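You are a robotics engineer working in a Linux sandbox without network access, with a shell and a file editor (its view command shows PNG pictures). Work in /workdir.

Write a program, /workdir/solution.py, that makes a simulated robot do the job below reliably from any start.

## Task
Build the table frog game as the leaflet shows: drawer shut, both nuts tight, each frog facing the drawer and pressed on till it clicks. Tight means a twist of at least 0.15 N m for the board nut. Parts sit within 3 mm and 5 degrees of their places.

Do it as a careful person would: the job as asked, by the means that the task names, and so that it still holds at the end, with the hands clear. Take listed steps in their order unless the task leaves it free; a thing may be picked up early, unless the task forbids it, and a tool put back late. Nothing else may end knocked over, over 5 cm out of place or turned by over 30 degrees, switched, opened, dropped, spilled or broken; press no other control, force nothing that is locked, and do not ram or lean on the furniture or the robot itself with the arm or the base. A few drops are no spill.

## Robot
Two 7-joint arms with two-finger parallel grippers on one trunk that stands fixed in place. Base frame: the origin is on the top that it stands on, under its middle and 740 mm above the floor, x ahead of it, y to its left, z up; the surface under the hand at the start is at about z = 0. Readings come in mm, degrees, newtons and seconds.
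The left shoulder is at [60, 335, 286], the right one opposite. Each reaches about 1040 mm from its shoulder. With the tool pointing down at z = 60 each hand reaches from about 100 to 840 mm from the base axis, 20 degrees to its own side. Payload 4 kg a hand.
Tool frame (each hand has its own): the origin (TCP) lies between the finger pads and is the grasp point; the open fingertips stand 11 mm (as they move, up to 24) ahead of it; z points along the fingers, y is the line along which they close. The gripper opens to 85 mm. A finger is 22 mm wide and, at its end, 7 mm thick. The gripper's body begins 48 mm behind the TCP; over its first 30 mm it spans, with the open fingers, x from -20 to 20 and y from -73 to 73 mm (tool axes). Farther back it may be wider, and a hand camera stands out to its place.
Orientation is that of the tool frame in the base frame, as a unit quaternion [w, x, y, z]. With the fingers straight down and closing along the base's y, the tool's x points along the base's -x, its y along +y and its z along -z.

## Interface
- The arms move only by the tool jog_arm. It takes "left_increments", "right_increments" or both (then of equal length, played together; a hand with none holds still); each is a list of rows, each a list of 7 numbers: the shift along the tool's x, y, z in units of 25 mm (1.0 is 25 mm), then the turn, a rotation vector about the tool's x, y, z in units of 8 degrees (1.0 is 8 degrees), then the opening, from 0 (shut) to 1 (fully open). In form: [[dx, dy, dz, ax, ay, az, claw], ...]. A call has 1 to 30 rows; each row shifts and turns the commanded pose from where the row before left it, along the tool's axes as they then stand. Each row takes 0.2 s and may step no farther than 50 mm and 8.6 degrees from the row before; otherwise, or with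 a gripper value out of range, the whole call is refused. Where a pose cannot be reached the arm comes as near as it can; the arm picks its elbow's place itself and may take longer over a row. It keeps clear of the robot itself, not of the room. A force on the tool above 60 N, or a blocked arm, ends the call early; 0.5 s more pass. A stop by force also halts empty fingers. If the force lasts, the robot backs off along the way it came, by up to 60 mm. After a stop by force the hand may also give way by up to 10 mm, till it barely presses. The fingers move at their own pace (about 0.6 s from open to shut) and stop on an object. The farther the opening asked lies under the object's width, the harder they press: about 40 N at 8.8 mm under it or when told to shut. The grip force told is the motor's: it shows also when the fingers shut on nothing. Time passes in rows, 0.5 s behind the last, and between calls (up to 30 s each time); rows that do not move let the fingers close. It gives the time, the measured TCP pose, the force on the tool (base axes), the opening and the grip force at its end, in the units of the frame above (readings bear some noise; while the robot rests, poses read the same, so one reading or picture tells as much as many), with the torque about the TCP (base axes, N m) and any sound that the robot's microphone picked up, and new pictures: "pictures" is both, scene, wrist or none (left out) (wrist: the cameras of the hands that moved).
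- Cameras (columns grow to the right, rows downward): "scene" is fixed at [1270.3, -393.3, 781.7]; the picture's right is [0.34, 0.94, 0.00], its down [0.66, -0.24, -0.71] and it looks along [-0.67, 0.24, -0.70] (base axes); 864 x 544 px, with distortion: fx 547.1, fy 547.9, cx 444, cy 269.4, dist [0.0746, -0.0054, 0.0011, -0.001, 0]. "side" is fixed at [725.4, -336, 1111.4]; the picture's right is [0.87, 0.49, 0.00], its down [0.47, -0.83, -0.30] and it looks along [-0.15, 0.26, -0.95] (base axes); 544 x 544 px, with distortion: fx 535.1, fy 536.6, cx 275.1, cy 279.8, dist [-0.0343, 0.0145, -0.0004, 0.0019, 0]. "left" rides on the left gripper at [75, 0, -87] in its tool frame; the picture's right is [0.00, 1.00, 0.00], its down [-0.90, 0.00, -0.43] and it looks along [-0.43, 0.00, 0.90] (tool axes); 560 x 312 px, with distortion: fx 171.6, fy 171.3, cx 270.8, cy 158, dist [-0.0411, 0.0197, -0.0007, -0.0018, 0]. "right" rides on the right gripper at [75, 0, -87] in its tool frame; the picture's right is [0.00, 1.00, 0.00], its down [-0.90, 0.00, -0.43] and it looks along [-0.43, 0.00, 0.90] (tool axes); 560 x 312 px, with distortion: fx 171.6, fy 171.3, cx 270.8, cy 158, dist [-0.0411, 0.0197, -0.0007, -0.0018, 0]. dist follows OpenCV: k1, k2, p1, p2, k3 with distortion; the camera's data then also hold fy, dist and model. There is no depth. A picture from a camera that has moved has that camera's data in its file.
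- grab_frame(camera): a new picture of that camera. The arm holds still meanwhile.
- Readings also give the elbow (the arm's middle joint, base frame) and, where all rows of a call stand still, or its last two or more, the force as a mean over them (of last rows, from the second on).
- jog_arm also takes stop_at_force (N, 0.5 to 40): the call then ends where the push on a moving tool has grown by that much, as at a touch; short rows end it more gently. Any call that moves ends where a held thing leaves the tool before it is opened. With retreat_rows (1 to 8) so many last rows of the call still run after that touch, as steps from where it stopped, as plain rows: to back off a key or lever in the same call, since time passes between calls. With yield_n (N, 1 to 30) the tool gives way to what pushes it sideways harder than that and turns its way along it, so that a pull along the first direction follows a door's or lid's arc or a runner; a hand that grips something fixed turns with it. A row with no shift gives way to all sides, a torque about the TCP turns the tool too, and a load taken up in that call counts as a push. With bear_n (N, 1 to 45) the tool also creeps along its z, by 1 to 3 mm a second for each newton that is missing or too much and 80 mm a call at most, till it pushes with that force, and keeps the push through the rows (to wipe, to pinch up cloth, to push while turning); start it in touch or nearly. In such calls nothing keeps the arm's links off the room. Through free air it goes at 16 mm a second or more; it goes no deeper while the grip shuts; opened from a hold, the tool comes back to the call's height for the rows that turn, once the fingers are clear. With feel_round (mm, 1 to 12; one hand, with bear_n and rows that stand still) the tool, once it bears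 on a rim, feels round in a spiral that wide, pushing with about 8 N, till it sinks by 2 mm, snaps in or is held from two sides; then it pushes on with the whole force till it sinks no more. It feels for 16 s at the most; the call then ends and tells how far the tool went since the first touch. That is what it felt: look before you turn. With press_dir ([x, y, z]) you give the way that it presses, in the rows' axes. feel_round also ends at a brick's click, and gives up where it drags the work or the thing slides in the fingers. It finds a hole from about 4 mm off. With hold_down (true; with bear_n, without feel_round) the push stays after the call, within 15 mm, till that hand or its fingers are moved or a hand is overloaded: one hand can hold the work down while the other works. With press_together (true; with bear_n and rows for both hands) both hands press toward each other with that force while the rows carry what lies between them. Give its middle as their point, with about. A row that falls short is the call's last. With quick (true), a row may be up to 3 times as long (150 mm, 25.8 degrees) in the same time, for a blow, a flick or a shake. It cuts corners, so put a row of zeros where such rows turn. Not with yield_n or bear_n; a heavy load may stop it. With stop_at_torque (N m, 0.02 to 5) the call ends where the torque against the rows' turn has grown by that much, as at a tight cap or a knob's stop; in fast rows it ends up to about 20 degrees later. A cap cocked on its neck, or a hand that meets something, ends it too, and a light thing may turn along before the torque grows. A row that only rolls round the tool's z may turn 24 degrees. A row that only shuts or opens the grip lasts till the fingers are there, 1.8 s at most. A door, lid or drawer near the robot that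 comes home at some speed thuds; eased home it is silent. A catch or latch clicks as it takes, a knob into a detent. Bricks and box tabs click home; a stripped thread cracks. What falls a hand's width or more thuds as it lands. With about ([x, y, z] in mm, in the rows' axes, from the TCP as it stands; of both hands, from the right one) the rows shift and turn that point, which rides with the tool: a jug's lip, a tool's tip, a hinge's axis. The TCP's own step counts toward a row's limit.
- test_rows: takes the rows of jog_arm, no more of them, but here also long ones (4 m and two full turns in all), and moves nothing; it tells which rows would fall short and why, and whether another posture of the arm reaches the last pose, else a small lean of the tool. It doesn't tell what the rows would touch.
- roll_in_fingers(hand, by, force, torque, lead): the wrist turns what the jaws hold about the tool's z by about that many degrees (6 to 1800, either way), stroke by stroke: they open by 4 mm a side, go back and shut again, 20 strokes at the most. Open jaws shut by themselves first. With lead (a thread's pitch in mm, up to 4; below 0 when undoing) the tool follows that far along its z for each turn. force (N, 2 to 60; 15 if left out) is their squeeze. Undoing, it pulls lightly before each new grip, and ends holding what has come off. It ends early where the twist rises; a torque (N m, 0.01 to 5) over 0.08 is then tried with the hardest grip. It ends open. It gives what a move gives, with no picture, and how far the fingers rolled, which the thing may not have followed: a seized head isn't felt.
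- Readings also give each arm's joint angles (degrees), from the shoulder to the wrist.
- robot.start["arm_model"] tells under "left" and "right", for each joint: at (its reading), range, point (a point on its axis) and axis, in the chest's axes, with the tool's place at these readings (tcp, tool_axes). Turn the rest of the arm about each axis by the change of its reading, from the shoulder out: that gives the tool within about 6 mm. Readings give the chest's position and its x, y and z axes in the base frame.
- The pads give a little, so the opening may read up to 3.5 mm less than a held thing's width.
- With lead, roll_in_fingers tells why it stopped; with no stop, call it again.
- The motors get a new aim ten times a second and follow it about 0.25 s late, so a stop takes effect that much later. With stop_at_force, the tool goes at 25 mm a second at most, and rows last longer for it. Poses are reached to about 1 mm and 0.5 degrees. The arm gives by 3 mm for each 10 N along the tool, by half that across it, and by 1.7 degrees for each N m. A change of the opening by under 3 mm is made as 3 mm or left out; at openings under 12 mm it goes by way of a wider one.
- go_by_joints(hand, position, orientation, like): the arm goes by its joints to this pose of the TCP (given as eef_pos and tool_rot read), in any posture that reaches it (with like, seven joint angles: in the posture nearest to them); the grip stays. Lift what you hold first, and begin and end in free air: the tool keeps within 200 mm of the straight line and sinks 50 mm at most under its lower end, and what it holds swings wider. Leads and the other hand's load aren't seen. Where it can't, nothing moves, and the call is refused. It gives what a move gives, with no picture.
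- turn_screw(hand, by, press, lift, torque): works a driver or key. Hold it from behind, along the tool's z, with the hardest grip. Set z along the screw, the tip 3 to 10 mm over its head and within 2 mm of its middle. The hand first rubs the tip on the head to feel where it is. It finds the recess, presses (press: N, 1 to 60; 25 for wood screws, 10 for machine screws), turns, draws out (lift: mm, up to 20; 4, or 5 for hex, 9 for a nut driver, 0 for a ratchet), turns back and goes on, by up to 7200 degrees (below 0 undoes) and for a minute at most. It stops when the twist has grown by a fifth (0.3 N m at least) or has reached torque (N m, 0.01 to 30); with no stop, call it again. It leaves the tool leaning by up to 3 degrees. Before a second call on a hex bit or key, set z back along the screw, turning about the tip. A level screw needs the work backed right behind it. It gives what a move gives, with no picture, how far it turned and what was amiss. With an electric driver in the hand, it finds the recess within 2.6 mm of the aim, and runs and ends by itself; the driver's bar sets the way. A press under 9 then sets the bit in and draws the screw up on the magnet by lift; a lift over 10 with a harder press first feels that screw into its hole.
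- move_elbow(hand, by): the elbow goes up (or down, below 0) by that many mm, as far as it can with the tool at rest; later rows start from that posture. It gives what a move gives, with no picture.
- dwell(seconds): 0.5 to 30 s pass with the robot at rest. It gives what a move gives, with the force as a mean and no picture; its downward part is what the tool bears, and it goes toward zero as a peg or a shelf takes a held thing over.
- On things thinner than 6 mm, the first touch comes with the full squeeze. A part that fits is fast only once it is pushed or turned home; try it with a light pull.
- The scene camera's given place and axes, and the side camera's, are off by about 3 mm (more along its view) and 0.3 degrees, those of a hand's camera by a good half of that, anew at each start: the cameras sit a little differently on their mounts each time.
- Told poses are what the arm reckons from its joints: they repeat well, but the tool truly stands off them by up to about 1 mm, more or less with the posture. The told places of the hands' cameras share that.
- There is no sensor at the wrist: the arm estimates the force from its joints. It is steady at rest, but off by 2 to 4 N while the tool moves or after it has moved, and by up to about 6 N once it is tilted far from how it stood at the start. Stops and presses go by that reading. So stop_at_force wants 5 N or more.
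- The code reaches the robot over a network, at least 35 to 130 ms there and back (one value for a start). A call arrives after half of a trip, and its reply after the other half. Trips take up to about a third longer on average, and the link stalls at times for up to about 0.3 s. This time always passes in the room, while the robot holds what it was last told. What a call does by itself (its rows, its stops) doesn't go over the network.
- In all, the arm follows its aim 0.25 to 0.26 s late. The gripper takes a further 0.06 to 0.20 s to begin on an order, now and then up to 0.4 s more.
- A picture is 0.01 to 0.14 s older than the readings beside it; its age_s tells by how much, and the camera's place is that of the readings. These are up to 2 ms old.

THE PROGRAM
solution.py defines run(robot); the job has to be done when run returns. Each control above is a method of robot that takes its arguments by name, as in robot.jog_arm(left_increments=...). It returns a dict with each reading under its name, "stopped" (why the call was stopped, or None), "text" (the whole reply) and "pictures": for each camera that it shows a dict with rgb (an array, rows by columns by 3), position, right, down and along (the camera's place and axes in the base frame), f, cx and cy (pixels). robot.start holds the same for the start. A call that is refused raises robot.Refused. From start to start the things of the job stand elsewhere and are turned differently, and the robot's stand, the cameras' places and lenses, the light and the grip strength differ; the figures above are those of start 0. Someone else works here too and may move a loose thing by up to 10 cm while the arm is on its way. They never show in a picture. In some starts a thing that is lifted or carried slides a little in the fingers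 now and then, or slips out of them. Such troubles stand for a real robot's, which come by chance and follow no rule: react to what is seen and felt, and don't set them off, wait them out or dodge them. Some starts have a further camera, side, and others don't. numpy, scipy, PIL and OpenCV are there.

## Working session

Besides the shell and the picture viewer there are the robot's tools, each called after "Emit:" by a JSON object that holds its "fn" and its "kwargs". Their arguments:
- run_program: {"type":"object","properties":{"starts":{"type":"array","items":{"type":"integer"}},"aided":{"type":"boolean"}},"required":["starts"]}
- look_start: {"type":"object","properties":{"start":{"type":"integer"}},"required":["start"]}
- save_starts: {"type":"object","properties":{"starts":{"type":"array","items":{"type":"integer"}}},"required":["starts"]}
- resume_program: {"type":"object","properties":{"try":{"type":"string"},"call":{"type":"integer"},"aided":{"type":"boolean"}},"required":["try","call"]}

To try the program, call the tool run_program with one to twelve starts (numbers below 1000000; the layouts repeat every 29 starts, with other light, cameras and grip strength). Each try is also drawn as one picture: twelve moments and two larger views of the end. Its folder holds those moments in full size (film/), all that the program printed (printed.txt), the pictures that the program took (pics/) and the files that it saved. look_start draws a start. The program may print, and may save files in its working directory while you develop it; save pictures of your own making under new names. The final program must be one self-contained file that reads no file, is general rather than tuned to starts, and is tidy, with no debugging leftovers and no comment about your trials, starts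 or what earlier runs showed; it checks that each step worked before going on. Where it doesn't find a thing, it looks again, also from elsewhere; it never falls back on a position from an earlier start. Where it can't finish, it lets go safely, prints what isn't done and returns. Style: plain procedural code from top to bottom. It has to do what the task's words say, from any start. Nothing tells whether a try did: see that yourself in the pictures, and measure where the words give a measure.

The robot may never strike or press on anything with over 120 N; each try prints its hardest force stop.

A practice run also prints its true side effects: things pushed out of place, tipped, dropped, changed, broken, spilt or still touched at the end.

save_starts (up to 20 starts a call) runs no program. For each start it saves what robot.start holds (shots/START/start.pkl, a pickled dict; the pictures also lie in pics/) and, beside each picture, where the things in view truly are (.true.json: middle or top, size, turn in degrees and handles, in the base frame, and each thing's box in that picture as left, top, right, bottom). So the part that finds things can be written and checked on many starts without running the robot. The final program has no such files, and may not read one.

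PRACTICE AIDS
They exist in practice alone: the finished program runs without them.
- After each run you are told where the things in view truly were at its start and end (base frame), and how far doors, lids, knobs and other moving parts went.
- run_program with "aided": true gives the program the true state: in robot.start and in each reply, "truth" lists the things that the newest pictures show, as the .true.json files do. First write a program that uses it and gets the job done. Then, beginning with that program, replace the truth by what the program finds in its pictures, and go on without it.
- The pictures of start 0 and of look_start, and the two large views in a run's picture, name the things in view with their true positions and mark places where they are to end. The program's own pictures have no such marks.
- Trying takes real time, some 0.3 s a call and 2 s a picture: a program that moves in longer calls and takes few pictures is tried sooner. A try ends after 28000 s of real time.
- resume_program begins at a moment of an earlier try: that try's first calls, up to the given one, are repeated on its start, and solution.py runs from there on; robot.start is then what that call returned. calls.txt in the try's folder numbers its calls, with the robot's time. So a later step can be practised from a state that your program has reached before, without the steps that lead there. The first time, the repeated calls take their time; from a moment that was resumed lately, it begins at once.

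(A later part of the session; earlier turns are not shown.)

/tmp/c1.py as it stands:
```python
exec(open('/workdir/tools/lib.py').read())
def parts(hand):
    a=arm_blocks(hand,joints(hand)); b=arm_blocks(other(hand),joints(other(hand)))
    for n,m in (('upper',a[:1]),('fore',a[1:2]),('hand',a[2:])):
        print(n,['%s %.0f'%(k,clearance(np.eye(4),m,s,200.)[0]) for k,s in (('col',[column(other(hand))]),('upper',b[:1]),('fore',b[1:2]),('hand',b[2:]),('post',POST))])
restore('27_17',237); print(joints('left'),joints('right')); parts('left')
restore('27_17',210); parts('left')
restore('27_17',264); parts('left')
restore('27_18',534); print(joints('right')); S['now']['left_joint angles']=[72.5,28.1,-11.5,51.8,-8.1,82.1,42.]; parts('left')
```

```bash
cd /workdir && sed -n 1,290p dev/i_handle.py
```

```text
# ---------------------------------------------------------------- choosing a hand and a grip

def options_for(name):
    """Each grip of a thing with each hand; those that went wrong before cost more."""
    return [{**grip, "hand": hand, "key": (name, hand, i), "cost": grip["cost"] + S["failures"].get((name, hand, i), 0)}
            for hand in HANDS for i, grip in enumerate(kind_of(name)["grips"])]


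def off_table(poses, option):
    """Whether the hand keeps off the table at each of these tool poses."""
    blocks = hand_blocks(option["width"])
    return (clearance(poses, blocks[:10], [TABLE]) > 0.5) & (clearance(poses, blocks[10:], [TABLE]) > 8)


def workable(name, options, track, stage):
    """The options with which a thing can be led along a track of its poses, and be let go at the end; the best first.

    Each gets, under the stage's name, the posture to begin in: "take" goes the way backward, "put" forward."""
    found = []
    for hand in HANDS:
        still = thing_blocks(name, *HANDS) + POST + [column(other(hand))]
        mine = [option for option in options if option["hand"] == hand and off_table(track[-1] @ option["pose"], option)[0]]
        poses = [o["pose"] @ o["slant"] if stage == "take" else o["pose"] for o in mine]
        paths = np.array([[T @ pose for T in track] + [backed(track[-1] @ pose, d) for d in (20, 45, 70)] for pose in poses])
        rooms = np.array([clearance(path, hand_blocks(o["gape"]), still + [column(hand)]).min() for o, path in zip(mine, paths)])
        free = np.flatnonzero(rooms > 0.5)
        if len(free):
            Q, costs = postures_for(hand, paths[free] if stage == "take" else paths[free, ::-1], still + [TABLE])
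            found += [{**mine[i], stage: q, "cost": mine[i]["cost"] + cost + 3 * max(0, 8 - rooms[i])}
                      for i, q, cost in zip(free, Q, costs) if np.isfinite(cost)]
    return sorted(found, key=lambda option: option["cost"])


def downward(T):
    return [raised(T, 70), raised(T, 25), T]


def way_out(name):
    """The poses, from the top down, through which a thing is lifted: higher if it lies on other things."""
    T = pose_of(name)
    resting = T if S["things"][name]["on"] else settled(kind_of(name), T)
    return downward(resting)[bool(S["things"][name]["on"]) or resting is not T:]


def off_known_table(spots, inset=0):
    """How far spots are from lying so far inside the part of the table that is known: among the things and the arms' feet."""
    return np.array([max(0, inset - cv2.pointPolygonTest(S["table"], spot.tolist(), True)) for spot in spots])


def table_poses(inset, step, turns):
    spots = level_grid(MIDDLE, step, 1500 // step)[:, :2]
    return np.array([shift(*spot) for spot in spots[off_known_table(spots, inset) == 0]])[:, None] @ [turn("z", yaw) for yaw in turns]


def awkwardness(spots):
    """Grows where an arm has to stretch for a spot, or to fold."""
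    far = np.linalg.norm(np.reshape(spots, (-1, 1, 2)) - [S["arm"][hand]["points"][1, :2] for hand in HANDS], axis=2)
    near = np.minimum(far.min(1) - 330, np.linalg.norm(np.reshape(spots, (-1, 2)), axis=1) - 280)
    return 0.1 * np.maximum(0, far.max(1) - 560) + 0.2 * np.maximum(0, -near)


def free_poses(name, rest, reserved):
    """Poses in which a thing could rest on the table, clear of everything, the roomy and handy ones first."""
    skin = apply(rest, kind_of(name)["skin"][:, :3])
    middle, half = (skin.max(0) + skin.min(0))[:2] / 2, np.ptp(skin, axis=0)[:2] / 2
    frames = table_poses(10 + half.min() / 2, 20, yaw_of(pose_of("cabinet")) + np.arange(0, 360, 45)).reshape(-1, 4, 4)
    still = thing_blocks(name, *HANDS) + POST + [column(hand) for hand in HANDS]
    room = clearance(frames, [block(-half[0], half[0], -half[1], half[1], 0, 150)], still + list(reserved), 80.0)
    cost = awkwardness(frames[:, :2, 3]) - 0.4 * room + 0.01 * np.linalg.norm(frames[:, :2, 3] - pose_of(name)[:2, 3], axis=1)
    cost += RANDOM.uniform(0, 15, len(cost))
    return [frames[i] @ shift(*-middle) @ rest for i in np.argsort(cost) if room[i] > 8]


def plan_stopover(name, taking, wanted, reserved):
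    """A grip, and a pose on the table from which one of the wanted grips can be had, or from which it can be stood up."""
    lying = max(kind_of(name)["rests"], key=lambda rest: rest[2, :3] @ pose_of(name)[2, :3])
    standing = [o for o in options_for(name) if off_table(np.array([o["tipped"], lying]) @ o["pose"], o).all()]
    for rest, later, first in ((np.eye(4), wanted, taking), (lying, standing, [{**o, "tipped": np.eye(4)} for o in taking])):
        first = [{**o, "pose": o["tipped"] @ o["pose"]} for o in first if off_table(rest @ o["tipped"] @ o["pose"], o)[0]][:8]
        plans = []
        for T in free_poses(name, rest, reserved)[:80] if first and later else []:
            putting = workable(name, first, downward(T), "put")
            again = putting and workable(name, later[:10], downward(T)[1:], "take")
            if again:
                best = putting[0]
                plans.append((best["cost"] + again[0]["cost"] + len(plans), {**best, "pose": inv(best["tipped"]) @ best["pose"]}, T @ best["tipped"]))
            if len(plans) == 8:
                break
        if plans:
            return min(plans, key=lambda plan: plan[0])
    return np.inf, None, None


def arms_apart(postures):
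    """How far each arm keeps from the other arm and its hand, given a posture for each hand."""
    left, right = (arm_blocks(hand, postures[hand]) for hand in HANDS)
    return min(clearance(np.eye(4), left[:2], right, 90.0)[0], clearance(np.eye(4), right[:2], left, 90.0)[0])


def plan_handover(name, taking, wanted):
    """A grip, and the other hand's grip that takes the thing over from it in the air, each with its posture there."""
    pairs = [(first, then) for first in taking[:30] for then in wanted if first["hand"] != then["hand"] and np.all(clearance(
        [inv(first["pose"]) @ backed(then["pose"], back) for back in (0, 25, 70)], hand_blocks(then["gape"]), hand_blocks(first["gape"])) > 5)]
    poses = np.array([nudge([*RANDOM.normal([430, 0, 330], [70, 110, 40]), *vector]) @ shift(*-kind_of(name)["middle"])
                      for vector in Rotation.from_quat(RANDOM.normal(size=(500, 4))).as_rotvec(degrees=True)])
    still, plans = thing_blocks(name) + POST + [TABLE], []
    for pair in sorted(pairs, key=lambda pair: pair[0]["cost"] + pair[1]["cost"] + RANDOM.uniform(0, 10))[:8]:
        fit = poses[np.all([(poses @ o["pose"])[:, 2, 2] < 0.25 for o in pair], 0)][:60]
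        fit = fit[np.all([clearance(fit @ o["pose"], hand_blocks(85), still) > 30 for o in pair], 0)]
        if len(fit):
            (A, a), (B, b) = (postures_for(o["hand"], [[backed(T @ o["pose"], back) for back in backs] for T in fit], still)
                              for o, backs in zip(pair, ((70, 35, 0), (0, 35, 70))))
            for i in np.argsort(a + b)[:6]:
                if arms_apart({pair[0]["hand"]: A[i], pair[1]["hand"]: B[i]}) > 80:
                    plans.append((a[i] + b[i] + pair[0]["cost"] + pair[1]["cost"], {**pair[0], "put": A[i]}, {**pair[1], "take": B[i]}))
    return min(plans + [(np.inf, None, None)], key=lambda plan: plan[0])


def arc(length, degrees):
    """The shift of a plate's free edge while the plate is raised, from lying along x, about its other edge."""
    return shift(length * (np.cos(np.radians(degrees)) - 1) + degrees / 22, 0, length * np.sin(np.radians(degrees)))


def plan_raising(name):
    """For the backboard lying flat: a frame on one edge, the length across, a hand to bar that edge and one to lift."""
    def pushers(x, facing, lean, width, slants):
        poses = [flat(x, 0, facing, 22 * np.sin(np.radians(lean)) + 5) @ DOWN @ turn("y", -lean) @ turn("x", slant)
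                 @ shift(11, 0, -fingertip(width) - 0.13 * abs(slant)) for slant in slants]
        return [{"hand": hand, "pose": pose, "width": width, "gape": width, "slant": np.eye(4), "cost": abs(slant)}
                for hand in HANDS for pose, slant in zip(poses, slants)]

    T, plans = on_table(kind_of(name), pose_of(name)), []
    upward = flat(*apply(T, kind_of(name)["middle"])[:2], np.degrees(np.arctan2(T[1, 2], T[0, 2])))
    for yaw, length, extra in ((0, 128, 0), (90, 180, 100), (270, 180, 100), (180, 128, 150)):
        frame = upward @ turn("z", yaw) @ shift(-length / 2)
        track = [frame @ arc(length, degrees) for degrees in (90, 60, 30, 0)]
        bars = workable(name, pushers(-8, 0, 22, 50, (0,)) + pushers(-8, 0, 22, 0, (-25, 25)), [frame], "take")
        for lifter in bars and workable(name, pushers(length + 10, 180, 9, 50, (0,)) + pushers(length + 10, 180, 9, 0, (-20, 20)), track, "take"):
            hand, q = lifter["hand"], lifter["take"]
            postures = q, follow(hand, q, track[0] @ lifter["pose"], 8)[0][0]
            plans += [(bar["cost"] + lifter["cost"] + extra, frame, length, bar, lifter) for bar in bars if bar["hand"] != hand
                      and all(arms_apart({bar["hand"]: bar["take"], hand: posture}) > 40 for posture in postures)]
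    return min(plans, key=lambda plan: plan[0])[1:] if plans else None


# ---------------------------------------------------------------- keeping track of things

def fit_wheel(views, T, spreads):
    """Fits the wheel, which may have spun about its axle; the pose returned has the spin of T."""
    fits = [refine(views, KINDS["wheel"], T @ spun(spin), [*spreads[:3], 8, *spreads[3:]], thing_blocks("wheel"), (4, 3, 2, 1.5, 1.5), T)
            for spin in (0, -15, 15, -30, 30, 45)]
    found, share = max(fits, key=lambda fit: fit[1])
    return found @ spun(-rotvec(inv(T) @ found)[0]), share


def locate(views, name, slack=3.0):
    """Corrects the pose of a thing, after that of what bears it, by pictures; slack is how far off it may be."""
    part, on = shape_of(name), S["things"][name]["on"]
    if on in S["things"]:
        locate(views, on, slack)
    T, screens = pose_of(name), thing_blocks(name)
    starts = [T]
    if on == "holder":
        starts += [T @ shift(along) @ turn("x", lean) for along in (0, -8, 8) for lean in (0, -5, 5, -10, 10)][1:]
    if part["round"]:
        starts += [T @ turn("z", spun) for spun in range(30, 360, 30)]
    if name.startswith("nut") and not on:
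        starts += [T @ part["rests"][1]]
    if on in S["things"]:
        spreads, axes = np.array([0.6, 0.6, 0.4, 1, 0.4, 0.4]) * slack, T
    elif on or settled(part, T) is T:
        spreads, axes = np.full(6, 0.7 * slack), T
    else:
        rocking = 2.5 if part["round"] and T[2, 2] < 0.9 else 0.2
        spreads, axes = np.array([slack, slack, 0.3 * slack, rocking, rocking, slack]), np.eye(4)
        starts = [on_table(part, start) for start in starts] if slack > 1 else starts
    spreads[5] = 0.01 if part["symmetry"] <= 10 else 12 if part["round"] and T[2, 2] > 0.9 else spreads[5]
    fit = lambda T: refine(views, part, T, spreads, screens, (4, 3, 2, 1.5), axes)
    fits = [best_fit(fit, starts[0], 4, 0.7)] + [fit(start) for start in starts[1:]]
    if on is None and slack > 1 and max(share for _, share in fits) < 0.72:
        fits += [fit(found) for merit, found, _ in search(name, views, T[:3, 3], 110, 2) if merit > 0.82]
    T, share = fits[np.argmax([share + 0.04 * (i == 0) for i, (_, share) in enumerate(fits)])]
    DBG('  locate', name, '%.2f' % share, D(inv(pose_of(name)) @ T), 'others %.2f' % max([f[1] for f in fits if gap(f[0], T)[1] > 20] + [0]) if part["round"] else '', len(views), ERR(name, T))
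    if share < (0.58 if part["round"] else 0.5):
        S["lost"].add(name)
        raise Trouble(f"the {name} isn't where it was")
    T = facing(views, name, T)
    far, angle = gap(pose_of(name), T)
    put(name, T, on)
    if far > 15 or angle > 15:
        raise Trouble(f"the {name} has moved")


def inspect(name):
    """Corrects the pose of a thing by pictures from two sides; tells whether one of them at least shows it there."""
    views = views_round(apply(pose_of(name), kind_of(name)["middle"]), 2, 200 if kind_of(name)["cell"] > 3 else 160)
    for some in [views, views] + [[view] for view in views]:
        lost = set(S["lost"])
        try:
            locate(some, name)
            return True
        except Trouble:
            S["lost"] = lost
    return False


def see_held(views, hand):
    """Corrects, by pictures, how a thing sits in the fingers: it may have slid down or swung between the pads."""
    name = held_by(hand)
    part, grip = kind_of(name), S["things"][name]["grip"]["pose"]
    seat = S["things"][name]["pose"] @ grip
    seat = seat if part["round"] else nudge([seat[0, 3], 0, seat[2, 3], 0, rotvec(seat)[1], 0])
    axes = tool(hand) @ shift(0, 0, fingertip(opening_of(hand)) - 8)
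    axes = axes @ turn("y", np.degrees(np.arctan2(-axes[2, 0], -axes[2, 2])))
    spreads = [len(views), 0.5, 4, 0.5 if part["round"] else 1.5, 4, 0.01 if part["symmetry"] <= 10 else 8 if part["round"] else 1.5]
    part = {**part, "middle": apply(inv(pose_of(name)), axes[:3, 3])}
    fits = [refine(views, part, raised(tool(hand) @ start @ inv(grip), -down), spreads, thing_blocks(name), axes=axes)
            for start in (seat, np.eye(4)) for down in (0, 5, 10)]
    T, share = fits[np.argmax([share + 0.03 * (i == 0) for i, (_, share) in enumerate(fits)])]
    DBG('  held', name, '%.2f' % share, D(inv(tool(hand)) @ T @ grip), len(views), ERR(name, T))
    if share > 0.45:
        put(name, T, hand)


def find_lost():
    """Looks again for each thing that wasn't where it was thought to be; one that was dropped may lie anyhow."""
    for name, thing in S["things"].items():
        if name in S["lost"] and thing["on"] not in HANDS:
            if thing.pop("dropped", False) or not is_found(name) or not inspect(name):
                find_again(name)
                note_place(name)
        S["lost"].discard(name)


# ---------------------------------------------------------------- taking and putting

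def let_go(hand):
    """Opens the fingers and draws the hand back; what it held stays on the table unless it is told otherwise."""
    name = held_by(hand)
    put(name, pose_of(name))
    set_claw(hand, S["things"][name]["grip"]["gape"])
    glide(hand, backed(tool(hand), 70), pace=15)


def come_near(option, name=None):
    """Brings a hand, with its fingers set, to where it begins its way to a grip."""
    if not name or held_by(other(option["hand"])) != name:
        park(other(option["hand"]))
    set_claw(option["hand"], option["gape"])
    travel(option["hand"], option["take"])


def pick(name, option):
    """Takes a thing with this hand and grip, and lifts it."""
    hand = option["hand"]
    S["failures"][option["key"]] = S["failures"].get(option["key"], 0) + 15
    DBG('pick', name, option["key"], '%.0f' % option["cost"], P(pose_of(name)), P(pose_of(name) @ option["pose"]))
    come_near(option, name)
    locate([look(hand)], name)
    grasp = pose_of(name) @ option["pose"] @ option["slant"]
    glide(hand, backed(grasp, 60), backed(grasp, 30), pace=12)
    glide(hand, grasp, pace=5, stop_at_force=10)
    arrived = gap(tool(hand), grasp)[0] < 3
    if arrived:
        glide(hand, blend(grasp, pose_of(name) @ option["pose"], 0.65), pace=2)
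        set_claw(hand, 0)
    DBG('  grasp', D(inv(grasp) @ tool(hand)), 'opening', opening_of(hand), 'of', option["width"], S["now"][hand + "_grip_force"])
    if not arrived or abs(opening_of(hand) - option["width"] + 1) > 4.5:
        set_claw(hand, option["gape"])
        glide(hand, backed(tool(hand), 70), pace=15)
        S["lost"].add(name)
        raise Trouble(f"the fingers didn't get hold of the {name}")
    bearer, gape, lifted = S["things"][name]["on"], S["things"][name].get("grip", option)["gape"], way_out(name)
    x, _, z = (inv(tool(hand)) @ pose_of(name) @ option["pose"])[:3, 3]
    S["things"][name].update(on=hand, pose=shift(x, 0, z) @ inv(option["pose"]), grip=option)
    if bearer in HANDS:
        set_claw(bearer, gape)
        glide(bearer, backed(tool(bearer), 70), pace=12)
    elif not bearer and len(lifted) == 2:
        glide(hand, raised(tool(hand), 25), pace=6)
    elif glide(hand, raised(tool(hand), lifted[0][2, 3] - lifted[-1][2, 3]), pace=4, stop_at_force=9 if bearer else 18):
        let_go(hand)
        put(name, pose_of(name), bearer)
        S["lost"].add(name)
        raise Trouble(f"the {name} is stuck")
    if bearer not in HANDS and len(lifted) == 2:
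        glide(hand, backed(tool(hand), 45), pace=12)
    S["failures"][option["key"]] -= 15
```

```bash
cd /workdir && sed -n 291,560p dev/i_handle.py
```

```text
    see_held([look(hand)], hand)


def holding(name, T):
    """The tool pose that brings a held thing into this pose."""
    return T @ inv(S["things"][name]["pose"])


def set_down(hand, T):
    """Lowers the held thing onto the table."""
    name = held_by(hand)
    see_held([look(hand)], hand)
    glide(hand, holding(name, raised(T, 60)), holding(name, raised(T, 20)), pace=12)
    glide(hand, holding(name, raised(T, -2)), pace=4, stop_at_force=7)
    DBG('  set down', name, D(inv(T) @ pose_of(name)), S["now"][hand + "_ft_force"])
    if pose_of(name)[2, 3] - T[2, 3] > 7:
        glide(hand, raised(tool(hand), 60), pace=12)
        raise Trouble(f"something is in the way under the {name}")
    let_go(hand)
    put(name, on_table(kind_of(name), pose_of(name)))
    locate([look(hand)], name)


def carry(name, option):
    """Takes a thing, unless the hand has it already, and brings it to the start of the option's track."""
    if not held_by(option["hand"]):
        pick(name, option)
    park(other(option["hand"]))
    travel(option["hand"], option["put"])


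def takings(name, options):
    """Of these options, the ones by which a thing can be taken now; or the one by which it is held."""
    thing = S["things"][name]
    if thing["on"] in HANDS:
        return [{**thing["grip"], "pose": inv(thing["pose"]), "cost": 0}]
    return workable(name, options, way_out(name), "take")


def finals(name):
    return sorted((option for option in options_for(name) if option["final"]), key=lambda option: option["cost"])


def plan_drag(name):
    """Shifts, from the last one back, that lead a thing past the others to a place where the hands get at it."""
    T, part, size = pose_of(name), kind_of(name), 41
    moves = np.array([shift(*point) for point in level_grid((0, 0, 0), 20, size)])
    still = thing_blocks(name, *HANDS) + POST + [column(hand) for hand in HANDS]
    room = clearance(moves @ raised(T, 2), part["blocks"], still, 60.0)
    spots = (apply(T, part["middle"]) + moves[:, :3, 3])[:, :2]
    toll = (2 * np.maximum(0, 8 - room) + 0.2 * off_known_table(spots, 30)).reshape(size, size)
    far = np.where(np.arange(size ** 2) == size ** 2 // 2, 0, 1e6).reshape(size, size)
    for _ in range(size):
        far = np.minimum(far, ndimage.grey_erosion(far, structure=-np.hypot(*np.mgrid[-1:2, -1:2])) + toll)
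    cost = far.ravel() + 0.3 * (awkwardness(spots) - room) + RANDOM.uniform(0, 5, size ** 2) + 1e3 * (far.ravel() < 1.5)
    thing, ends = dict(S["things"][name]), np.argsort(cost)[:200:3]
    for end in (*ends, ends[0]):
        put(name, on_table(part, moves[end] @ T))
        if plan_raising(name) if name == "backboard" else takings(name, options_for(name)):
            break
    S["things"][name].update(thing)
    path = [end]
    while far.flat[path[-1]]:
        near = np.flatnonzero(np.linalg.norm(spots - spots[path[-1]], axis=1) < 30)
        path.append(near[far.flat[near].argmin()])
    return list(moves[path])


def drag(name):
    """Presses shut fingers on a thing that no grip gets at, and draws it to where there is more room."""
    T, part, moves = pose_of(name), kind_of(name), plan_drag(name)
    skin, middle = apply(T, part["skin"][:, :3]), apply(T, part["middle"])
    top = max(skin, key=lambda point: point[2] - 2 * np.linalg.norm((point - middle)[:2]))
    touches = [grip for closing in range(0, 180, 30) for z, leans in ((10, (0,)), (13, (-15, 15, -30, 30, -50, 50)))
               for grip in turned(inv(T), grips(top + z * UP, 0, closing, leans, 0))]
    S["lost"].add(name)
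    while len(moves) > 1:
        track = [move @ T for move in moves[:-1:3]] + [raised(T, 8)]
        if workable(name, [{**grip, "hand": hand} for hand in HANDS for grip in touches], track, "take"):
            hand, _ = reach_for(name, touches, track)
            glide(hand, raised(tool(hand), -20), pace=3, stop_at_force=6)
            DBG('drag', name, moves[0][:3, 3], len(moves), P(T), P(tool(hand)), S["now"][hand + "_ft_force"])
            glide(hand, *[move @ tool(hand) for move in moves[::-1]], pace=8, bear_n=7, press_dir=(-UP @ tool(hand)[:3, :3]).tolist())
            DBG('  dragged', P(tool(hand)), S["now"][hand + "_ft_force"])
            glide(hand, raised(tool(hand), 10), backed(raised(tool(hand), 10), 60), pace=10)
            put(name, moves[0] @ T)
            S["things"][name]["dropped"] = settled(part, T) is T
            raise Trouble(f"the {name} had to be drawn into the open")
        moves = moves[1 + len(moves) // 4:]
    raise Trouble(f"no hand gets at the {name}")


def raise_plate(name, frame, length, bar, lifter):
    """Pushes a lying plate against one hand's fingertips, and tips it up with the other's till it stands on its edge."""
    lying = inv(frame) @ on_table(kind_of(name), pose_of(name))
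    park(lifter["hand"])
    for option in (bar, lifter):
        hand = option["hand"]
        set_claw(hand, option["gape"])
        travel(hand, option["take"])
        glide(hand, raised(frame, 10) @ option["pose"], pace=10, stop_at_force=12)
        glide(hand, raised(frame, -9) @ option["pose"], pace=2, stop_at_force=6)
        glide(hand, raised(tool(hand), 1))
        DBG('  at the edge', D(inv(frame) @ tool(hand) @ inv(option["pose"])), S["now"][hand + "_ft_force"])
    glide(hand, frame @ shift(-26) @ inv(frame) @ tool(hand), pace=3, stop_at_force=7)
    bear(hand, -frame[:3, 0], 9, 5, hold_down=True)
    start = inv(frame) @ tool(hand)
    DBG('  pinched', D(start @ inv(lifter["pose"])), S["now"][hand + "_ft_force"])
    for degrees in range(15, 91, 15):
        inward = (frame @ turn("y", 7.5 - degrees))[:3, 0]
        bear(hand, -inward, 9, 6, frame @ arc(length, degrees) @ start @ inv(tool(hand)), hold_down=True)
        DBG('  raised', degrees, D(inv(frame @ arc(length, degrees) @ start) @ tool(hand)), S["now"][hand + "_ft_force"])
    glide(hand, raised(tool(hand), 8), pace=2)
    glide(hand, raised(tool(hand), 50), pace=10)
    glide(bar["hand"], backed(tool(bar["hand"]), 70), pace=6)
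    put(name, frame @ shift((start @ inv(lifter["pose"]))[0, 3] + 18) @ turn("y", -90) @ lying)
    S["lost"].add(name)
    raise Trouble(f"the {name} had to be stood up")


def move_aside(name, wanted, reserved=()):
    """Moves a thing toward where one of the wanted grips gets at it: to a free spot, into the other hand or into the open."""
    empty_hands(name)
    taking = [option for option in takings(name, options_for(name)) if S["failures"].get(option["key"], 0) < 30 or S["things"][name]["on"] in HANDS]
    _, option, T = plan_stopover(name, taking, wanted, reserved) if name != "backboard" else (0, None, None)
    if option:
        DBG('stopover', name, P(T))
        carry(name, option)
        return set_down(option["hand"], T)
    for later in (wanted, options_for(name)):
        _, option, then = plan_handover(name, taking, later)
        if option:
            DBG('handover', name, option["key"], then["key"])
            carry(name, option)
            see_held([look(option["hand"])], option["hand"])
            return pick(name, then)
    if S["things"][name]["on"] in HANDS:
        raise Trouble(f"there is no way to take the {name} anew")
    if not inspect(name):
        S["lost"].add(name)
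        raise Trouble(f"the {name} isn't where it was")
    lying = name == "backboard" and apply(pose_of(name), kind_of(name)["skin"][:, :3])[:, 2].max() < 13
    raising = lying and plan_raising(name)
    if raising:
        DBG('raise', P(raising[0]), raising[1], raising[2]["hand"], raising[2]["gape"], raising[3]["gape"])
        return raise_plate(name, *raising)
    return None if not taking and takings(name, options_for(name)) else drag(name)


def empty_hands(but=None):
    for hand in HANDS:
        if held_by(hand) not in (None, but):
            move_aside(held_by(hand), finals(held_by(hand)))


def fetch(name, track):
    """Brings a thing to the start of a track, in a grip that can lead it along that; returns the hand."""
    empty_hands(name)
    for _ in range(4):
        ending = workable(name, finals(name), track, "put")
        direct = workable(name, [option for option in takings(name, ending) if option["final"]], track, "put")
        DBG('fetch', name, len(ending), len(direct), ['%.0f' % o["cost"] for o in direct[:3]])
        if direct:
            carry(name, direct[0])
            return direct[0]["hand"]
        if not ending:
            break
        move_aside(name, ending)
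    raise Trouble(f"no grip leads the {name} to its place")


def reach_for(name, ways, track):
    """Brings an empty hand, in the best of these grips, to the last of a thing's poses; returns the hand and the grip."""
    empty_hands()
    options = workable(name, [{**grip, "hand": hand} for hand in HANDS for grip in ways], track, "take")
    if not options:
        raise Trouble(f"no hand gets at the {name}")
    come_near(options[0])
    glide(options[0]["hand"], track[-1] @ options[0]["pose"], pace=10, stop_at_force=12)
    return options[0]["hand"], options[0]["pose"]


def watch(hand, point, way):
    """Brings the other hand to where it sees a point by the held thing from the front or the back, clear of its way."""
    busy = arm_blocks(hand, joints(hand)) + placed(tool(hand), blocks_on(hand))
    poses = [aimed(point, distance, yaw_of(pose_of(held_by(hand))) + face + aside, lean)
             for aside in (0, -20, 20, -40, 40, -55, 55) for distance, lean in ((270, -30), (330, -25)) for face in (90, 270)]
    poses = [T for T in poses if not hidden((T @ MOUNT)[:3, 3], point[None], busy[:2] + busy[12:17], 10)[0]]
    S["watched"] = bool(poses) and go_to(other(hand), poses, busy + placed(shift(*way), busy))
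    DBG('  watch', S["watched"], D(inv(pose_of(held_by(hand))) @ tool(other(hand)) @ MOUNT))


def pictures_of_work(hand, slack):
    """A hand's picture of the work and, if the other hand watches, that one's too, set right by what both see well."""
    views = [look(hand)]
    if S["watched"]:
        both = "drawer" if held_by(hand) == "drawer" else "cabinet"
        if both == "drawer":
            see_held(views, hand)
        else:
            locate(views, both, slack)
        second, T = look(other(hand)), pose_of(both)
        seen, share = best_fit(lambda T: refine([second], shape_of(both), T, [2, 2, 2, 0.2, 0.2, 0.3], thing_blocks(both)), T, 3, 0.75)
        DBG('  witness', '%.2f' % share, D(inv(T) @ seen))
        views.append({**second, "pose": T @ inv(seen) @ second["pose"]})
    return views


def look_at_work(hand, base, slack):
    """Corrects, by pictures, the poses of what a hand holds and of the thing that it is to go into."""
    views = pictures_of_work(hand, slack)
    see_held(views, hand)
    locate(views, base, slack)


def aim(hand, base, goal):
    """Brings the held thing into a pose given in another thing's frame, by pictures that show them both."""
    name = held_by(hand)
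    for slack in (3, 1, 1, 1):
        look_at_work(hand, base, slack)
        far, angle = gap(pose_of(name), pose_of(base) @ goal)
        DBG('  aim', D(inv(pose_of(base) @ goal) @ pose_of(name)))
        glide(hand, holding(name, pose_of(base) @ goal), pace=10, stop_at_force=12)
        if far < 2 and angle < 1.5:
            return


def insert(hand, base, goal, depth):
    """Lowers the held thing, by depth, into its goal in the base's frame; where it catches, it feels for the opening.

    A thing that is wedged is left as it is."""
    name = held_by(hand)

    def left():
        return (inv(pose_of(base) @ goal) @ pose_of(name))[2, 3]

    def lower(far):
        stopped = glide(hand, shift(*-pose_of(base)[:3, 2] * far) @ tool(hand), pace=4, stop_at_force=7)
        DBG('  slid', D(inv(pose_of(base) @ goal) @ pose_of(name)), S["now"][hand + "_ft_force"])
        return stopped

    for feel in (2, 3, 4):
        aim(hand, base, raised(goal, depth + 4))
        lower(left() + 1)
        if left() > max(depth - 4, depth / 2):
            bear(hand, -UP, 9, feel_round=feel)
            DBG('  felt', D(inv(pose_of(base) @ goal) @ pose_of(name)), S["now"][hand + "_ft_force"])
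        if 2 < left() < depth - 2:
            lower(left() + 1)
        see_held(pictures_of_work(hand, 1), hand)
        DBG('  inserted', D(inv(pose_of(base) @ goal) @ pose_of(name)), S["now"][hand + "_ft_force"])
        if left() < 2 + 0.06 * depth or (lower(left() - depth - 8) and left() < depth - 2):
            return
    raise Trouble(f"the {name} doesn't go into the {base}")
```

```bash
cd /workdir && cat dev/j_job.py dev/k_run.py dev/x_dbg.py dev/c1.py dev/x_drop.py dev/r1.py
```

```text
# ---------------------------------------------------------------- the job

PLACES = {  # in the leaflet's order: what each part goes into, its pose in that, and how deep it goes in
    "drawer": ("cabinet", shift(0, -25, 11), 126),
    "divider 1": ("drawer", flat(-26, 17, 90, 5), 29), "divider 2": ("drawer", flat(26, 17, 90, 5), 29),
    "board": ("cabinet", shift(0, -12.5, 62), 14),
    "nut 1": ("cabinet", shift(-88, -42, 70), 6), "nut 2": ("cabinet", shift(88, -42, 70), 6),
    "small frog 1": ("board", shift(-60, 32.5, 8), 7), "small frog 2": ("board", shift(60, 32.5, 8), 7),
    "big frog": ("board", shift(0, 32.5, 8), 7),
    "wheel": ("board", shift(0, -27.5, 16.3), 11),
    "backboard": ("cabinet", shift(0, 63, 62), 18)}
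WORKROOM = [block(-95, 95, -75, 75, 0, 150), block(-100, 100, -255, -75, 0, 150),  # the cabinet and the drawer's way to it
            block(-88, 88, -42, -42, 250, 400, 100)]  # the hand as it turns the nuts


def home_of(name):
    base, goal, _ = PLACES[name]
    return pose_of(base) @ goal


def track_of(name):
    """The poses through which a part is led to its place."""
    if name == "drawer":
        return [home_of(name) @ shift(0, -out, up) for out, up in ((140, 70), (140, 2), (90, 2), (35, 2))]
    return [raised(home_of(name), height) for height in (PLACES[name][2] + 55, PLACES[name][2] + 15, 0)]


def is_in(name):
    return S["things"][name]["on"] == PLACES[name][0]


def sits(name):
    """Whether a part is in its place, as last seen; a nut or the wheel may be turned about its axis."""
    home, T = home_of(name), pose_of(name)
    far = np.linalg.norm(apply(home, kind_of(name)["middle"]) - apply(T, kind_of(name)["middle"]))
    axes = {"nut": [2], "wheel": [0]}.get(S["things"][name]["kind"], [0, 1, 2])
    return is_in(name) and far < 2.5 and all(home[:3, i] @ T[:3, i] > np.cos(np.radians(4)) for i in axes)


def note_place(name):
    """Notes it if a part that was looked for anew lies in its place, on the last of its way there, or in the holder."""
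    part = kind_of(name)
    places = [PLACES[name]] if name in PLACES else []
    if name.startswith(("divider", "backboard")):
        places += [("holder", shift(0, y, 10), 3) for y in (-50, 0, 50)]
    point, way = ((0, 70, 0), (0, -1, 0)) if name == "drawer" else ((0, 0, 0), UP) if name.startswith(("divider", "backboard")) else (part["middle"], UP)
    for base, goal, depth in places:
        for flip in part["flips"][:1 if name == "backboard" else None]:
            off = inv(pose_of(base) @ goal) @ pose_of(name) @ flip
            out = (apply(off, point) - point) * [base != "holder", 1, 1]
            turned_right = off[0, 0] > 0.98 or name.startswith(("nut", "small frog", "big frog"))
            near = np.linalg.norm(np.cross(out, way)) < (10 if name == "drawer" else 4) and out @ way < depth + 1
            if near and turned_right and (off[2, 2] > 0.975 or name == "wheel") and abs(off[0, 3]) < 30:
                upright = base == "holder" and name != "backboard"
                return put(name, pose_of(base) @ goal @ (shift(off[0, 3]) if upright else off), base)
    return None


def hindrances():
    """With the cabinet where it is now thought to be: how many parts no grip would get at in their turn.

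    It is infinite if a part couldn't be led to its place."""
    count = 0
    for name, (base, _, _) in PLACES.items():
        options = workable(name, finals(name), track_of(name), "put")
        if not options or (name == "backboard" and is_found(name) and not takings(name, options)):
            return np.inf
        count += is_found(name) and not takings(name, options_for(name))
        put(name, home_of(name), base)
    return count


def plan_workplace():
    """A pose for the cabinet with room to work on it, and the loose things that are in the way there."""
    now = on_table(KINDS["cabinet"], pose_of("cabinet"))
    poses = np.concatenate([[now], *table_poses(80, 25, range(0, 360, 15))])
    cost = awkwardness(poses[:, :2, 3]) + 0.01 * np.linalg.norm(poses[:, :2, 3] - now[:2, 3], axis=1)
    cost[1:] += S["bother"]
    loose = [name for name in PLACES if S["things"][name]["on"] is None and name != "drawer"]
    fixed = clearance(poses, WORKROOM, thing_blocks("cabinet", *loose) + POST + [column(hand) for hand in HANDS], 60.0)
    cost += np.where((fixed > 8) & (off_known_table((poses @ shift(0, -170))[:, :2, 3], 50) == 0), 0.3 * (60 - fixed), np.inf)
    keep = np.flatnonzero(np.isfinite(cost))
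    in_way = np.array([clearance(poses[keep], WORKROOM, placed(pose_of(name), kind_of(name)["blocks"])) < 8 for name in loose])
    cost = cost[keep] + np.array([50 if name == "board" else 25 for name in loose]) @ in_way
    taking = takings("cabinet", options_for("cabinet"))
    things, plans = S["things"], []
    for i in np.argsort(cost)[:40]:
        if plans and (len(plans) == 8 or cost[i] > min(plans)[0]):
            break
        T, blocking = poses[keep[i]], [name for name, hit in zip(loose, in_way[:, i]) if hit]
        S["things"] = {name: {**thing, "pose": AWAY} if name in blocking else dict(thing) for name, thing in things.items()}
        movable = keep[i] == 0 or workable("cabinet", taking, downward(T), "put")
        put("cabinet", T)
        hindered = hindrances() if movable else np.inf
        S["things"] = things
        if np.isfinite(hindered):
            plans.append((cost[i] + 40 * hindered, keep[i], T, blocking))
    if not plans:
        raise Trouble("there is no room to work on the cabinet")
    _, index, T, blocking = min(plans)
    DBG('workplace', P(T), 'stay' if index == 0 else 'move', blocking, ['%.0f' % plan[0] for plan in plans])
    return T, blocking, index > 0


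def place_cabinet():
    """Makes room to work on the cabinet, by moving it or what lies near it."""
    empty_hands("cabinet")
    for _ in range(6):
        T, blocking, move = plan_workplace()
        if blocking:
            move_aside(blocking[0], finals(blocking[0]), placed(T, WORKROOM))
        elif move:
            set_down(fetch("cabinet", downward(T)), T)
            S["bother"] += 20
        else:
            return
    raise Trouble("the cabinet didn't get to a place with room")


def leave(hand, T):
    """Lets go of a part that has been put in, and looks how it sits."""
    name = held_by(hand)
    let_go(hand)
    put(name, T, PLACES[name][0])
    locate(pictures_of_work(hand, 3), name)
    DBG('  left', name, D(inv(home_of(name)) @ pose_of(name)))


def slide_in(hand, name):
    """Leads the held drawer in, one corner first: that nudges the cabinet into line if it is a little off."""
    base, goal, _ = PLACES[name]

    def at(out, aside=0.0, askew=0.0):
        return goal @ flat(80 + aside, 76 - out, askew, 2) @ shift(-80, -76)

    watch(hand, apply(pose_of(base), (0, -55, 50)), apply(turn("z", yaw_of(pose_of(base))), (0, 105, -68)))
    aim(hand, base, raised(at(140), 13))
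    aim(hand, base, at(133, -3, 5))
    for stage in ([at(118, -3, 5), at(118, 1.2, 5), at(116, 0.8), at(100, 0.3)], [at(36)]):
        glide(hand, *[holding(name, pose_of(base) @ T) for T in stage], pace=3, stop_at_force=12)
        look_at_work(hand, base, 3)
        DBG('  slid', D(inv(pose_of(base) @ stage[-1]) @ pose_of(name)), S["now"][hand + "_ft_force"])
    if gap(pose_of(name), pose_of(base) @ at(36))[0] > 25:
        glide(hand, holding(name, pose_of(base) @ at(140)), pace=4, stop_at_force=12)
        raise Trouble(f"the {name} doesn't go into the {base}")


def fit_drawer(name):
    """Slides the drawer in as far as the fingers allow, then pushes it shut by its knob."""
    base = PLACES[name][0]
    if not is_in(name):
        if S["things"][name]["on"] not in HANDS or not workable(name, takings(name, []), track_of(name), "put"):
            place_cabinet()
        hand = fetch(name, track_of(name))
        slide_in(hand, name)
        leave(hand, home_of(name) @ shift(0, (inv(home_of(name)) @ pose_of(name))[1, 3]))
    pushes = grips((0, -87, 17), 0, 90, (0,), 0) + grips((0, -88, 17), 0, 90, (-15, 15, -30, 30), 0)
    home = home_of(name)
    hand, push = reach_for(name, pushes, [home, pose_of(name) @ shift(0, -12)])
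    glide(hand, home @ shift(0, 4) @ push, pace=4, stop_at_force=8)
    DBG('  pushed', D(inv(home) @ tool(hand) @ inv(push)), S["now"][hand + "_ft_force"])
    put(name, home @ shift(0, min(0, (inv(home) @ tool(hand) @ inv(push))[1, 3])), base)
    back = shift(*-15 * home[:3, 1]) @ tool(hand)
    glide(hand, back, backed(back, 70), pace=15)
    S["lost"].add(name)


def lower_in(name):
    """Lowers a part into its place."""
    hand = fetch(name, track_of(name))
    if name.startswith(("divider", "backboard")):
        watch(hand, pose_of(name)[:3, 3] - 20 * UP, -75 * UP)
    insert(hand, *PLACES[name])
    leave(hand, home_of(name) if gap(home_of(name), pose_of(name))[0] < 4 else pose_of(name))


def fit_nut(name):
    """Sets a nut on its stud and turns it down till it is tight."""
    base, goal, depth = PLACES[name]
    if is_in(name):
        hand, _ = reach_for(name, finals(name), [raised(home_of(name), 3.5)])
    else:
        hand = fetch(name, track_of(name))
        aim(hand, base, raised(goal, depth + 4))
        glide(hand, holding(name, home_of(name)), pace=3, stop_at_force=6)
        DBG('  nut down', D(inv(home_of(name)) @ pose_of(name)), S["now"][hand + "_ft_force"])
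        look_at_work(hand, base, 1)
        put(name, raised(home_of(name), depth), base)
    height = finals(name)[0]["pose"][2, 3] + 3.5
    S["claw"][hand] = 38
    for _ in range(5):
        stopped = call("roll_in_fingers", hand=hand, by=1800, force=20, torque=0.25, lead=1)
        DBG('  rolled', D(inv(home_of(name) @ shift(0, 0, height)) @ tool(hand) @ DOWN), opening_of(hand))
        if stopped:
            break
        glide(hand, home_of(name) @ flat(0, 0, yaw_of(inv(home_of(name)) @ tool(hand) @ DOWN), height) @ DOWN, pace=2)
    if "twist" in str(stopped):
        put(name, home_of(name), base)
        S["fast"].add(name)
    glide(hand, backed(tool(hand), 70), pace=15)
    S["lost"].add(name)


def fit_frog(name):
    """Sets a frog on its peg; once it is seen there, takes it by its body, turns it to the front and presses it on."""
    base, goal, depth = PLACES[name]
    if name not in S["fast"] and not (is_in(name) and gap(pose_of(name), home_of(name))[0] < 3):
        hand = fetch(name, track_of(name))
        S["clicks"] = 0
        insert(hand, base, raised(goal, 2), depth - 2)
        leave(hand, home_of(name))
    else:
        askew = yaw_of(inv(home_of(name)) @ pose_of(name))
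        taken = home_of(name) @ turn("z", askew)
        righted = taken @ turn("z", -np.clip(askew, -50, 50))
        hand, grip = reach_for(name, kind_of(name)["presses"], [righted, taken])
        set_claw(hand, 0)
        if opening_of(hand) < 0.7 * kind_of(name)["presses"][0]["width"]:
            S["lost"].add(name)
            raise Trouble(f"the fingers didn't get hold of the {name}")
        DBG('  body', '%.1f' % askew, D(inv(taken @ grip) @ tool(hand)), opening_of(hand))
        glide(hand, tool(hand) @ inv(taken @ grip) @ righted @ grip, stop_at_torque=0.3)
        put(name, righted, base)
        for force in (20, 30, 38, 45, 45):
            if not S["clicks"] and abs(askew) < 5:
                bear(hand, -UP, force, 8)
                DBG('  pressed', force, (inv(home_of(name)) @ tool(hand) @ shift(0, 0, fingertip(opening_of(hand))))[:3, 3], S["now"][hand + "_ft_force"], opening_of(hand))
        set_claw(hand, kind_of(name)["presses"][0]["gape"])
        glide(hand, backed(tool(hand), 70), pace=15)
    if S["clicks"]:
        S["fast"].add(name)
    S["lost"].add(name)


def is_done(name):
    return sits(name) and (name in S["fast"] or not name.startswith(("nut", "small frog", "big frog")))


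def check():
    """Looks at the game from all sides, and more closely at each part that shows and isn't seen in its place."""
    views = views_round(apply(pose_of("cabinet"), (0, 0, 70)), 4, 240)
    for name in ("drawer", "small frog 1", "small frog 2", "big frog", "wheel", "backboard"):
        seen = S["things"][name]["pose"]
        with suppress(Trouble):
            locate(views, name)
        DBG('  check', name, D(inv(home_of(name)) @ pose_of(name)))
        if is_done(name):
            S["things"][name]["pose"] = seen
        else:
            S["lost"].add(name)
    find_lost()
    return all(map(is_done, PLACES))


def clear_hands():
    """Puts down what the hands still hold, as gently as can be, and takes them away."""
    for hand in HANDS:
        name = held_by(hand)
        try:
            _, option, T = plan_stopover(name, takings(name, []), options_for(name), ()) if name else (0, None, None)
            if option:
                carry(name, option)
                set_down(hand, T)
        except Trouble as trouble:
            print(trouble)
        try:
            if held_by(hand):
                glide(hand, raised(tool(hand), -tool(hand)[2, 3]), pace=5, stop_at_force=7)
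                let_go(hand)
            park(hand)
        except Trouble as trouble:
            print(trouble)


def persist(step, tries):
    """Repeats a step, after looking for what was lost, until it tells that it is done."""
    for _ in range(tries):
        try:
            find_lost()
            if step():
                return True
        except Trouble as trouble:
            print(f"{trouble}"[:50])
            DBG('TROUBLE', trouble)
    return False


def build():
    """Puts in, in the leaflet's order, each part that isn't in its place yet; then checks the whole."""
    for name in PLACES:
        step = {"drawer": fit_drawer, "nut": fit_nut, "small frog": fit_frog, "big frog": fit_frog}.get(S["things"][name]["kind"], lower_in)
        if not persist(lambda: is_done(name) or step(name), 20):
            raise Stuck(f"the {name} doesn't get into its place")
        checkpoint(name)
    return check()


def run(robot):
    dev_begin(robot)
    try:
        if not persist(survey, 3):
            raise Stuck("the parts aren't to be seen clearly")
        checkpoint('survey')
        if not persist(build, 3):
            raise Stuck("not all parts stay in their places")
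        print("The game is built.")
    except Stuck as reason:
        print(f"Not finished: {reason}. Not in place: {', '.join(name for name in PLACES if not is_done(name))}.")
    finally:
        clear_hands()
        true_report()


import pickle, time, sys, os
np.set_printoptions(precision=2, suppress=True, linewidth=170)
def P(T):
    return '[%.1f %.1f %.1f | yaw %.1f tilt %.1f]' % (*T[:3, 3], yaw_of(T), np.degrees(np.arccos(min(1, abs(T[2, 2])))))
def D(T):
    return '[%.2f %.2f %.2f | %.2f %.2f %.2f]' % (*T[:3, 3], *rotvec(T))
def DBG(*a):
    line = '%6.1f c%d ' % (S['now'].get('t', 0), S.get('calls', 0)) + ' '.join(str(x) for x in a)
    if S.get('log'): open('log.txt', 'a').write(line + '\n')
    else: print(line)
TRUE_KIND = {'frog game cabinet': 'cabinet', 'lane drawer': 'drawer', 'lane divider': 'divider', 'painted backboard': 'backboard', 'hole board': 'board', 'mill wheel': 'wheel', 'board nut': 'nut', 'big brass frog': 'big frog', 'small brass frog': 'small frog', 'leaflet': 'leaflet', 'board holder': 'holder'}
def things_from_truth(truth):
    S['things'] = {}
    count = {}
    for t in truth:
        k = TRUE_KIND[t['name']]; count[k] = count.get(k, 0) + 1
        name = k + ' %d' % count[k] if k in ('divider', 'nut', 'small frog') else k
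        T = flat(*t['centre'][:2], t['yaw'], 10 if k in ('divider', 'backboard') else 0)
        S['things'][name] = {'kind': k, 'on': None, 'pose': T, 'true': t}
    if 'holder' not in S['things']:
        S['things']['holder'] = {'kind': 'holder', 'on': None, 'pose': pose_of('backboard') @ shift(0, -50, -10)}
CENTRE = {'cabinet': (0, 0, 40), 'backboard': (0, 0, 64), 'divider': (0, 0, 15.5), 'drawer': (0, 0, 19), 'board': (0, 0, 18.5), 'wheel': (0, 0, 12.7), 'nut': (0, 0, 6.5), 'big frog': (0, -1.7, 28), 'small frog': (0, -1.2, 21.5), 'holder': (0, 0, 11)}
def ERR(name, T):
    kind = S['things'][name]['kind']; c = apply(T, CENTRE.get(kind, (0, 0, 0)))
    ts = [t for t in S.get('truth', []) if TRUE_KIND.get(t['name']) == kind]
    if not ts: return ''
    t = min(ts, key=lambda t: np.linalg.norm(c - t['centre']))
    e = c - t['centre']; dy = (yaw_of(T) - t['yaw'] + KINDS[kind]['symmetry'] / 2) % KINDS[kind]['symmetry'] - KINDS[kind]['symmetry'] / 2
    dt = np.degrees(np.arccos(np.clip(T[2, 2], -1, 1))) - t['tilt']
    return 'ERR%s %.1f %.1f %.1f y%.1f t%.1f' % ('!' if np.abs(e).max() > 2.5 or (kind not in ('nut',) and t['tilt'] < 20 and abs(dy) > 3) else '', *e, dy, dt)
def save_view(name, view):
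    pickle.dump({k: v for k, v in view.items() if k != 'soft'}, open(name + '.pkl', 'wb'))
class Spy:
    """counts calls and logs stops"""
    def __init__(self, robot): self.robot = robot; self.Refused = robot.Refused; self.start = robot.start
    def __getattr__(self, name):
        def f(**k):
            S['calls'] = S.get('calls', 0) + 1
            try: r = getattr(self.robot, name)(**k)
            except self.Refused as e:
                S['calls'] -= 1; DBG('    REFUSED', name, e, {a: np.round(b, 1) for a, b in k.items() if 'increments' not in a and a != 'hand'}, 'from', joints(k['hand']) if 'hand' in k else ''); raise
            if r.get('truth'): S['truth'] = r['truth']
            extra = [l for l in r.get('text', '').split('\n') if l and not l.startswith(('left_', 'right_', 't:', 'chest', 'stops so far')) and 'joints allow' not in l] if name != 'grab_frame' else []
            if r.get('stopped') or extra: DBG('    <%s>' % name, {a: b for a, b in k.items() if 'increments' not in a and a not in ('position', 'orientation', 'like')}, ' / '.join(extra).replace('the force on the tool changed by as much as was asked', 'touch').replace("; the commanded pose now lies on the row's line, as far along as the tool got", '')[:600])
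            return r
        return f
_look = look
def look(camera):
    v = _look(camera)
    S['pics'] = S.get('pics', 0) + 1
    if S.get('log'):
        w = {k: x for k, x in v.items() if k not in ('soft',)}; w['things'] = {n: dict(t) for n, t in S['things'].items()}; w['poses'] = {n: pose_of(n) for n in S['things']}; w['S'] = {k: x for k, x in S.items() if k not in ('robot', 'now', 'ground')}; w['now'] = {k: x for k, x in S['now'].items() if k not in ('pictures', 'truth', 'arm_model')}
        pickle.dump(w, open('v%04d.pkl' % S['calls'], 'wb'))
    return v
def checkpoint(name):
    pickle.dump({k: v for k, v in S.items() if k not in ('robot', 'now', 'ground')}, open('ck_%s.pkl' % name.replace(' ', '_'), 'wb'))
    DBG('== checkpoint', name, 'cpu %.0f' % time.process_time(), 'pics', S.get('pics'))
def dev_begin(robot, ck=None):
    if ck:
        d = pickle.load(open(ck, 'rb')); S.update(d.get('S', d)); S.update(robot=Spy(robot), now=robot.start, ground=TABLE)
        robot.start.setdefault('pictures', {}); robot.start['pictures'] = dict.fromkeys(['scene'])
    else: begin(Spy(robot))
    S['log'] = True


def true_report():
    truth = {}
    for camera in ('scene', 'side', 'left', 'right'):
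        try: r = S['robot'].robot.grab_frame(camera=camera)
        except Exception as e: continue
        for t in r.get('truth') or []: truth[t['name'], tuple(t['centre'])] = t
    pickle.dump(list(truth.values()), open('truth_end.pkl', 'wb'))

SEED = 2
CHANCES = {'cabinet': 0.15, 'drawer': 0.35, 'divider': 0.35, 'board': 0.3, 'nut': 0.3, 'small frog': 0.15, 'big frog': 0.15, 'wheel': 0.3, 'backboard': 0.6}


DROP = {'rng': None, 'at': None}
DROP_CHANCE = CHANCES
_pick, _play, _swing = pick, play, swing
def pick(name, option):
    if DROP['rng'] is None: DROP['rng'] = np.random.default_rng(int(abs(S['robot'].start['left_eef_pos'][2]) * 10) + SEED)
    rng = DROP['rng']; kind = S['things'][name]['kind']
    DROP['at'] = None
    if rng.random() < DROP_CHANCE.get(kind, 0) and DROP.get(name, 0) < 1 and S['things'][name]['on'] not in HANDS:
        DROP['at'] = 0 if rng.random() < 0.35 else int(rng.integers(1, 9)); DROP['name'] = name
    _pick(name, option)
def drop_now(hand):
    name = held_by(hand); DROP['at'] = None; DROP[name] = 1
    DBG('DROPPING', name, P(pose_of(name)))
    w = S['things'][name]['grip']['width']
    S['robot'].jog_arm(**{hand + '_increments': [[0, 0, 0, 0, 0, 0, min(1, (w + (8 if name != "cabinet" and name != "drawer" else 45)) / 85)]] * 4})
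    S['claw'][hand] = min(85, w + (8 if name != "cabinet" and name != "drawer" else 45))
    _play(hand, [tool(hand)])
    put(name, pose_of(name)); S['things'][name]['dropped'] = True; S['lost'] |= {name} | {n for n in ("cabinet", "holder") if gap(pose_of(n), pose_of(name))[0] < 190}
    raise Trouble('dropped')
def due(hand):
    if DROP['at'] is None or held_by(hand) != DROP['name']: return False
    DROP['at'] -= 1
    return DROP['at'] < 0
def play(hand, poses, **limits):
    if len(poses) > 2 and due(hand):
        _play(hand, poses[:int(DROP['rng'].integers(len(poses) // 2, len(poses) + 1))], **limits); drop_now(hand)
    return _play(hand, poses, **limits)
def swing(hand, goal, depth=0):
    r = _swing(hand, goal, depth)
    if depth == 0 and due(hand): drop_now(hand)
    return r


def run(robot):
    dev_begin(robot, '/workdir/runs/025_start12/v0916.pkl')
    S.setdefault('watched', False); S['lost'].clear(); S['failures'] = {}
    put('backboard', flat(710.9, 97.0, -23.7) @ shift(0, 0, 0) @ KINDS['backboard']['rests'][2]) if False else None
    put('backboard', flat(736, 155, 0, 0)); S['things']['backboard']['dropped'] = True; S['lost'].add('backboard')
    try:
        print(persist(build, 3))
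    except Stuck as s:
        print(s)
    clear_hands(); true_report()
```

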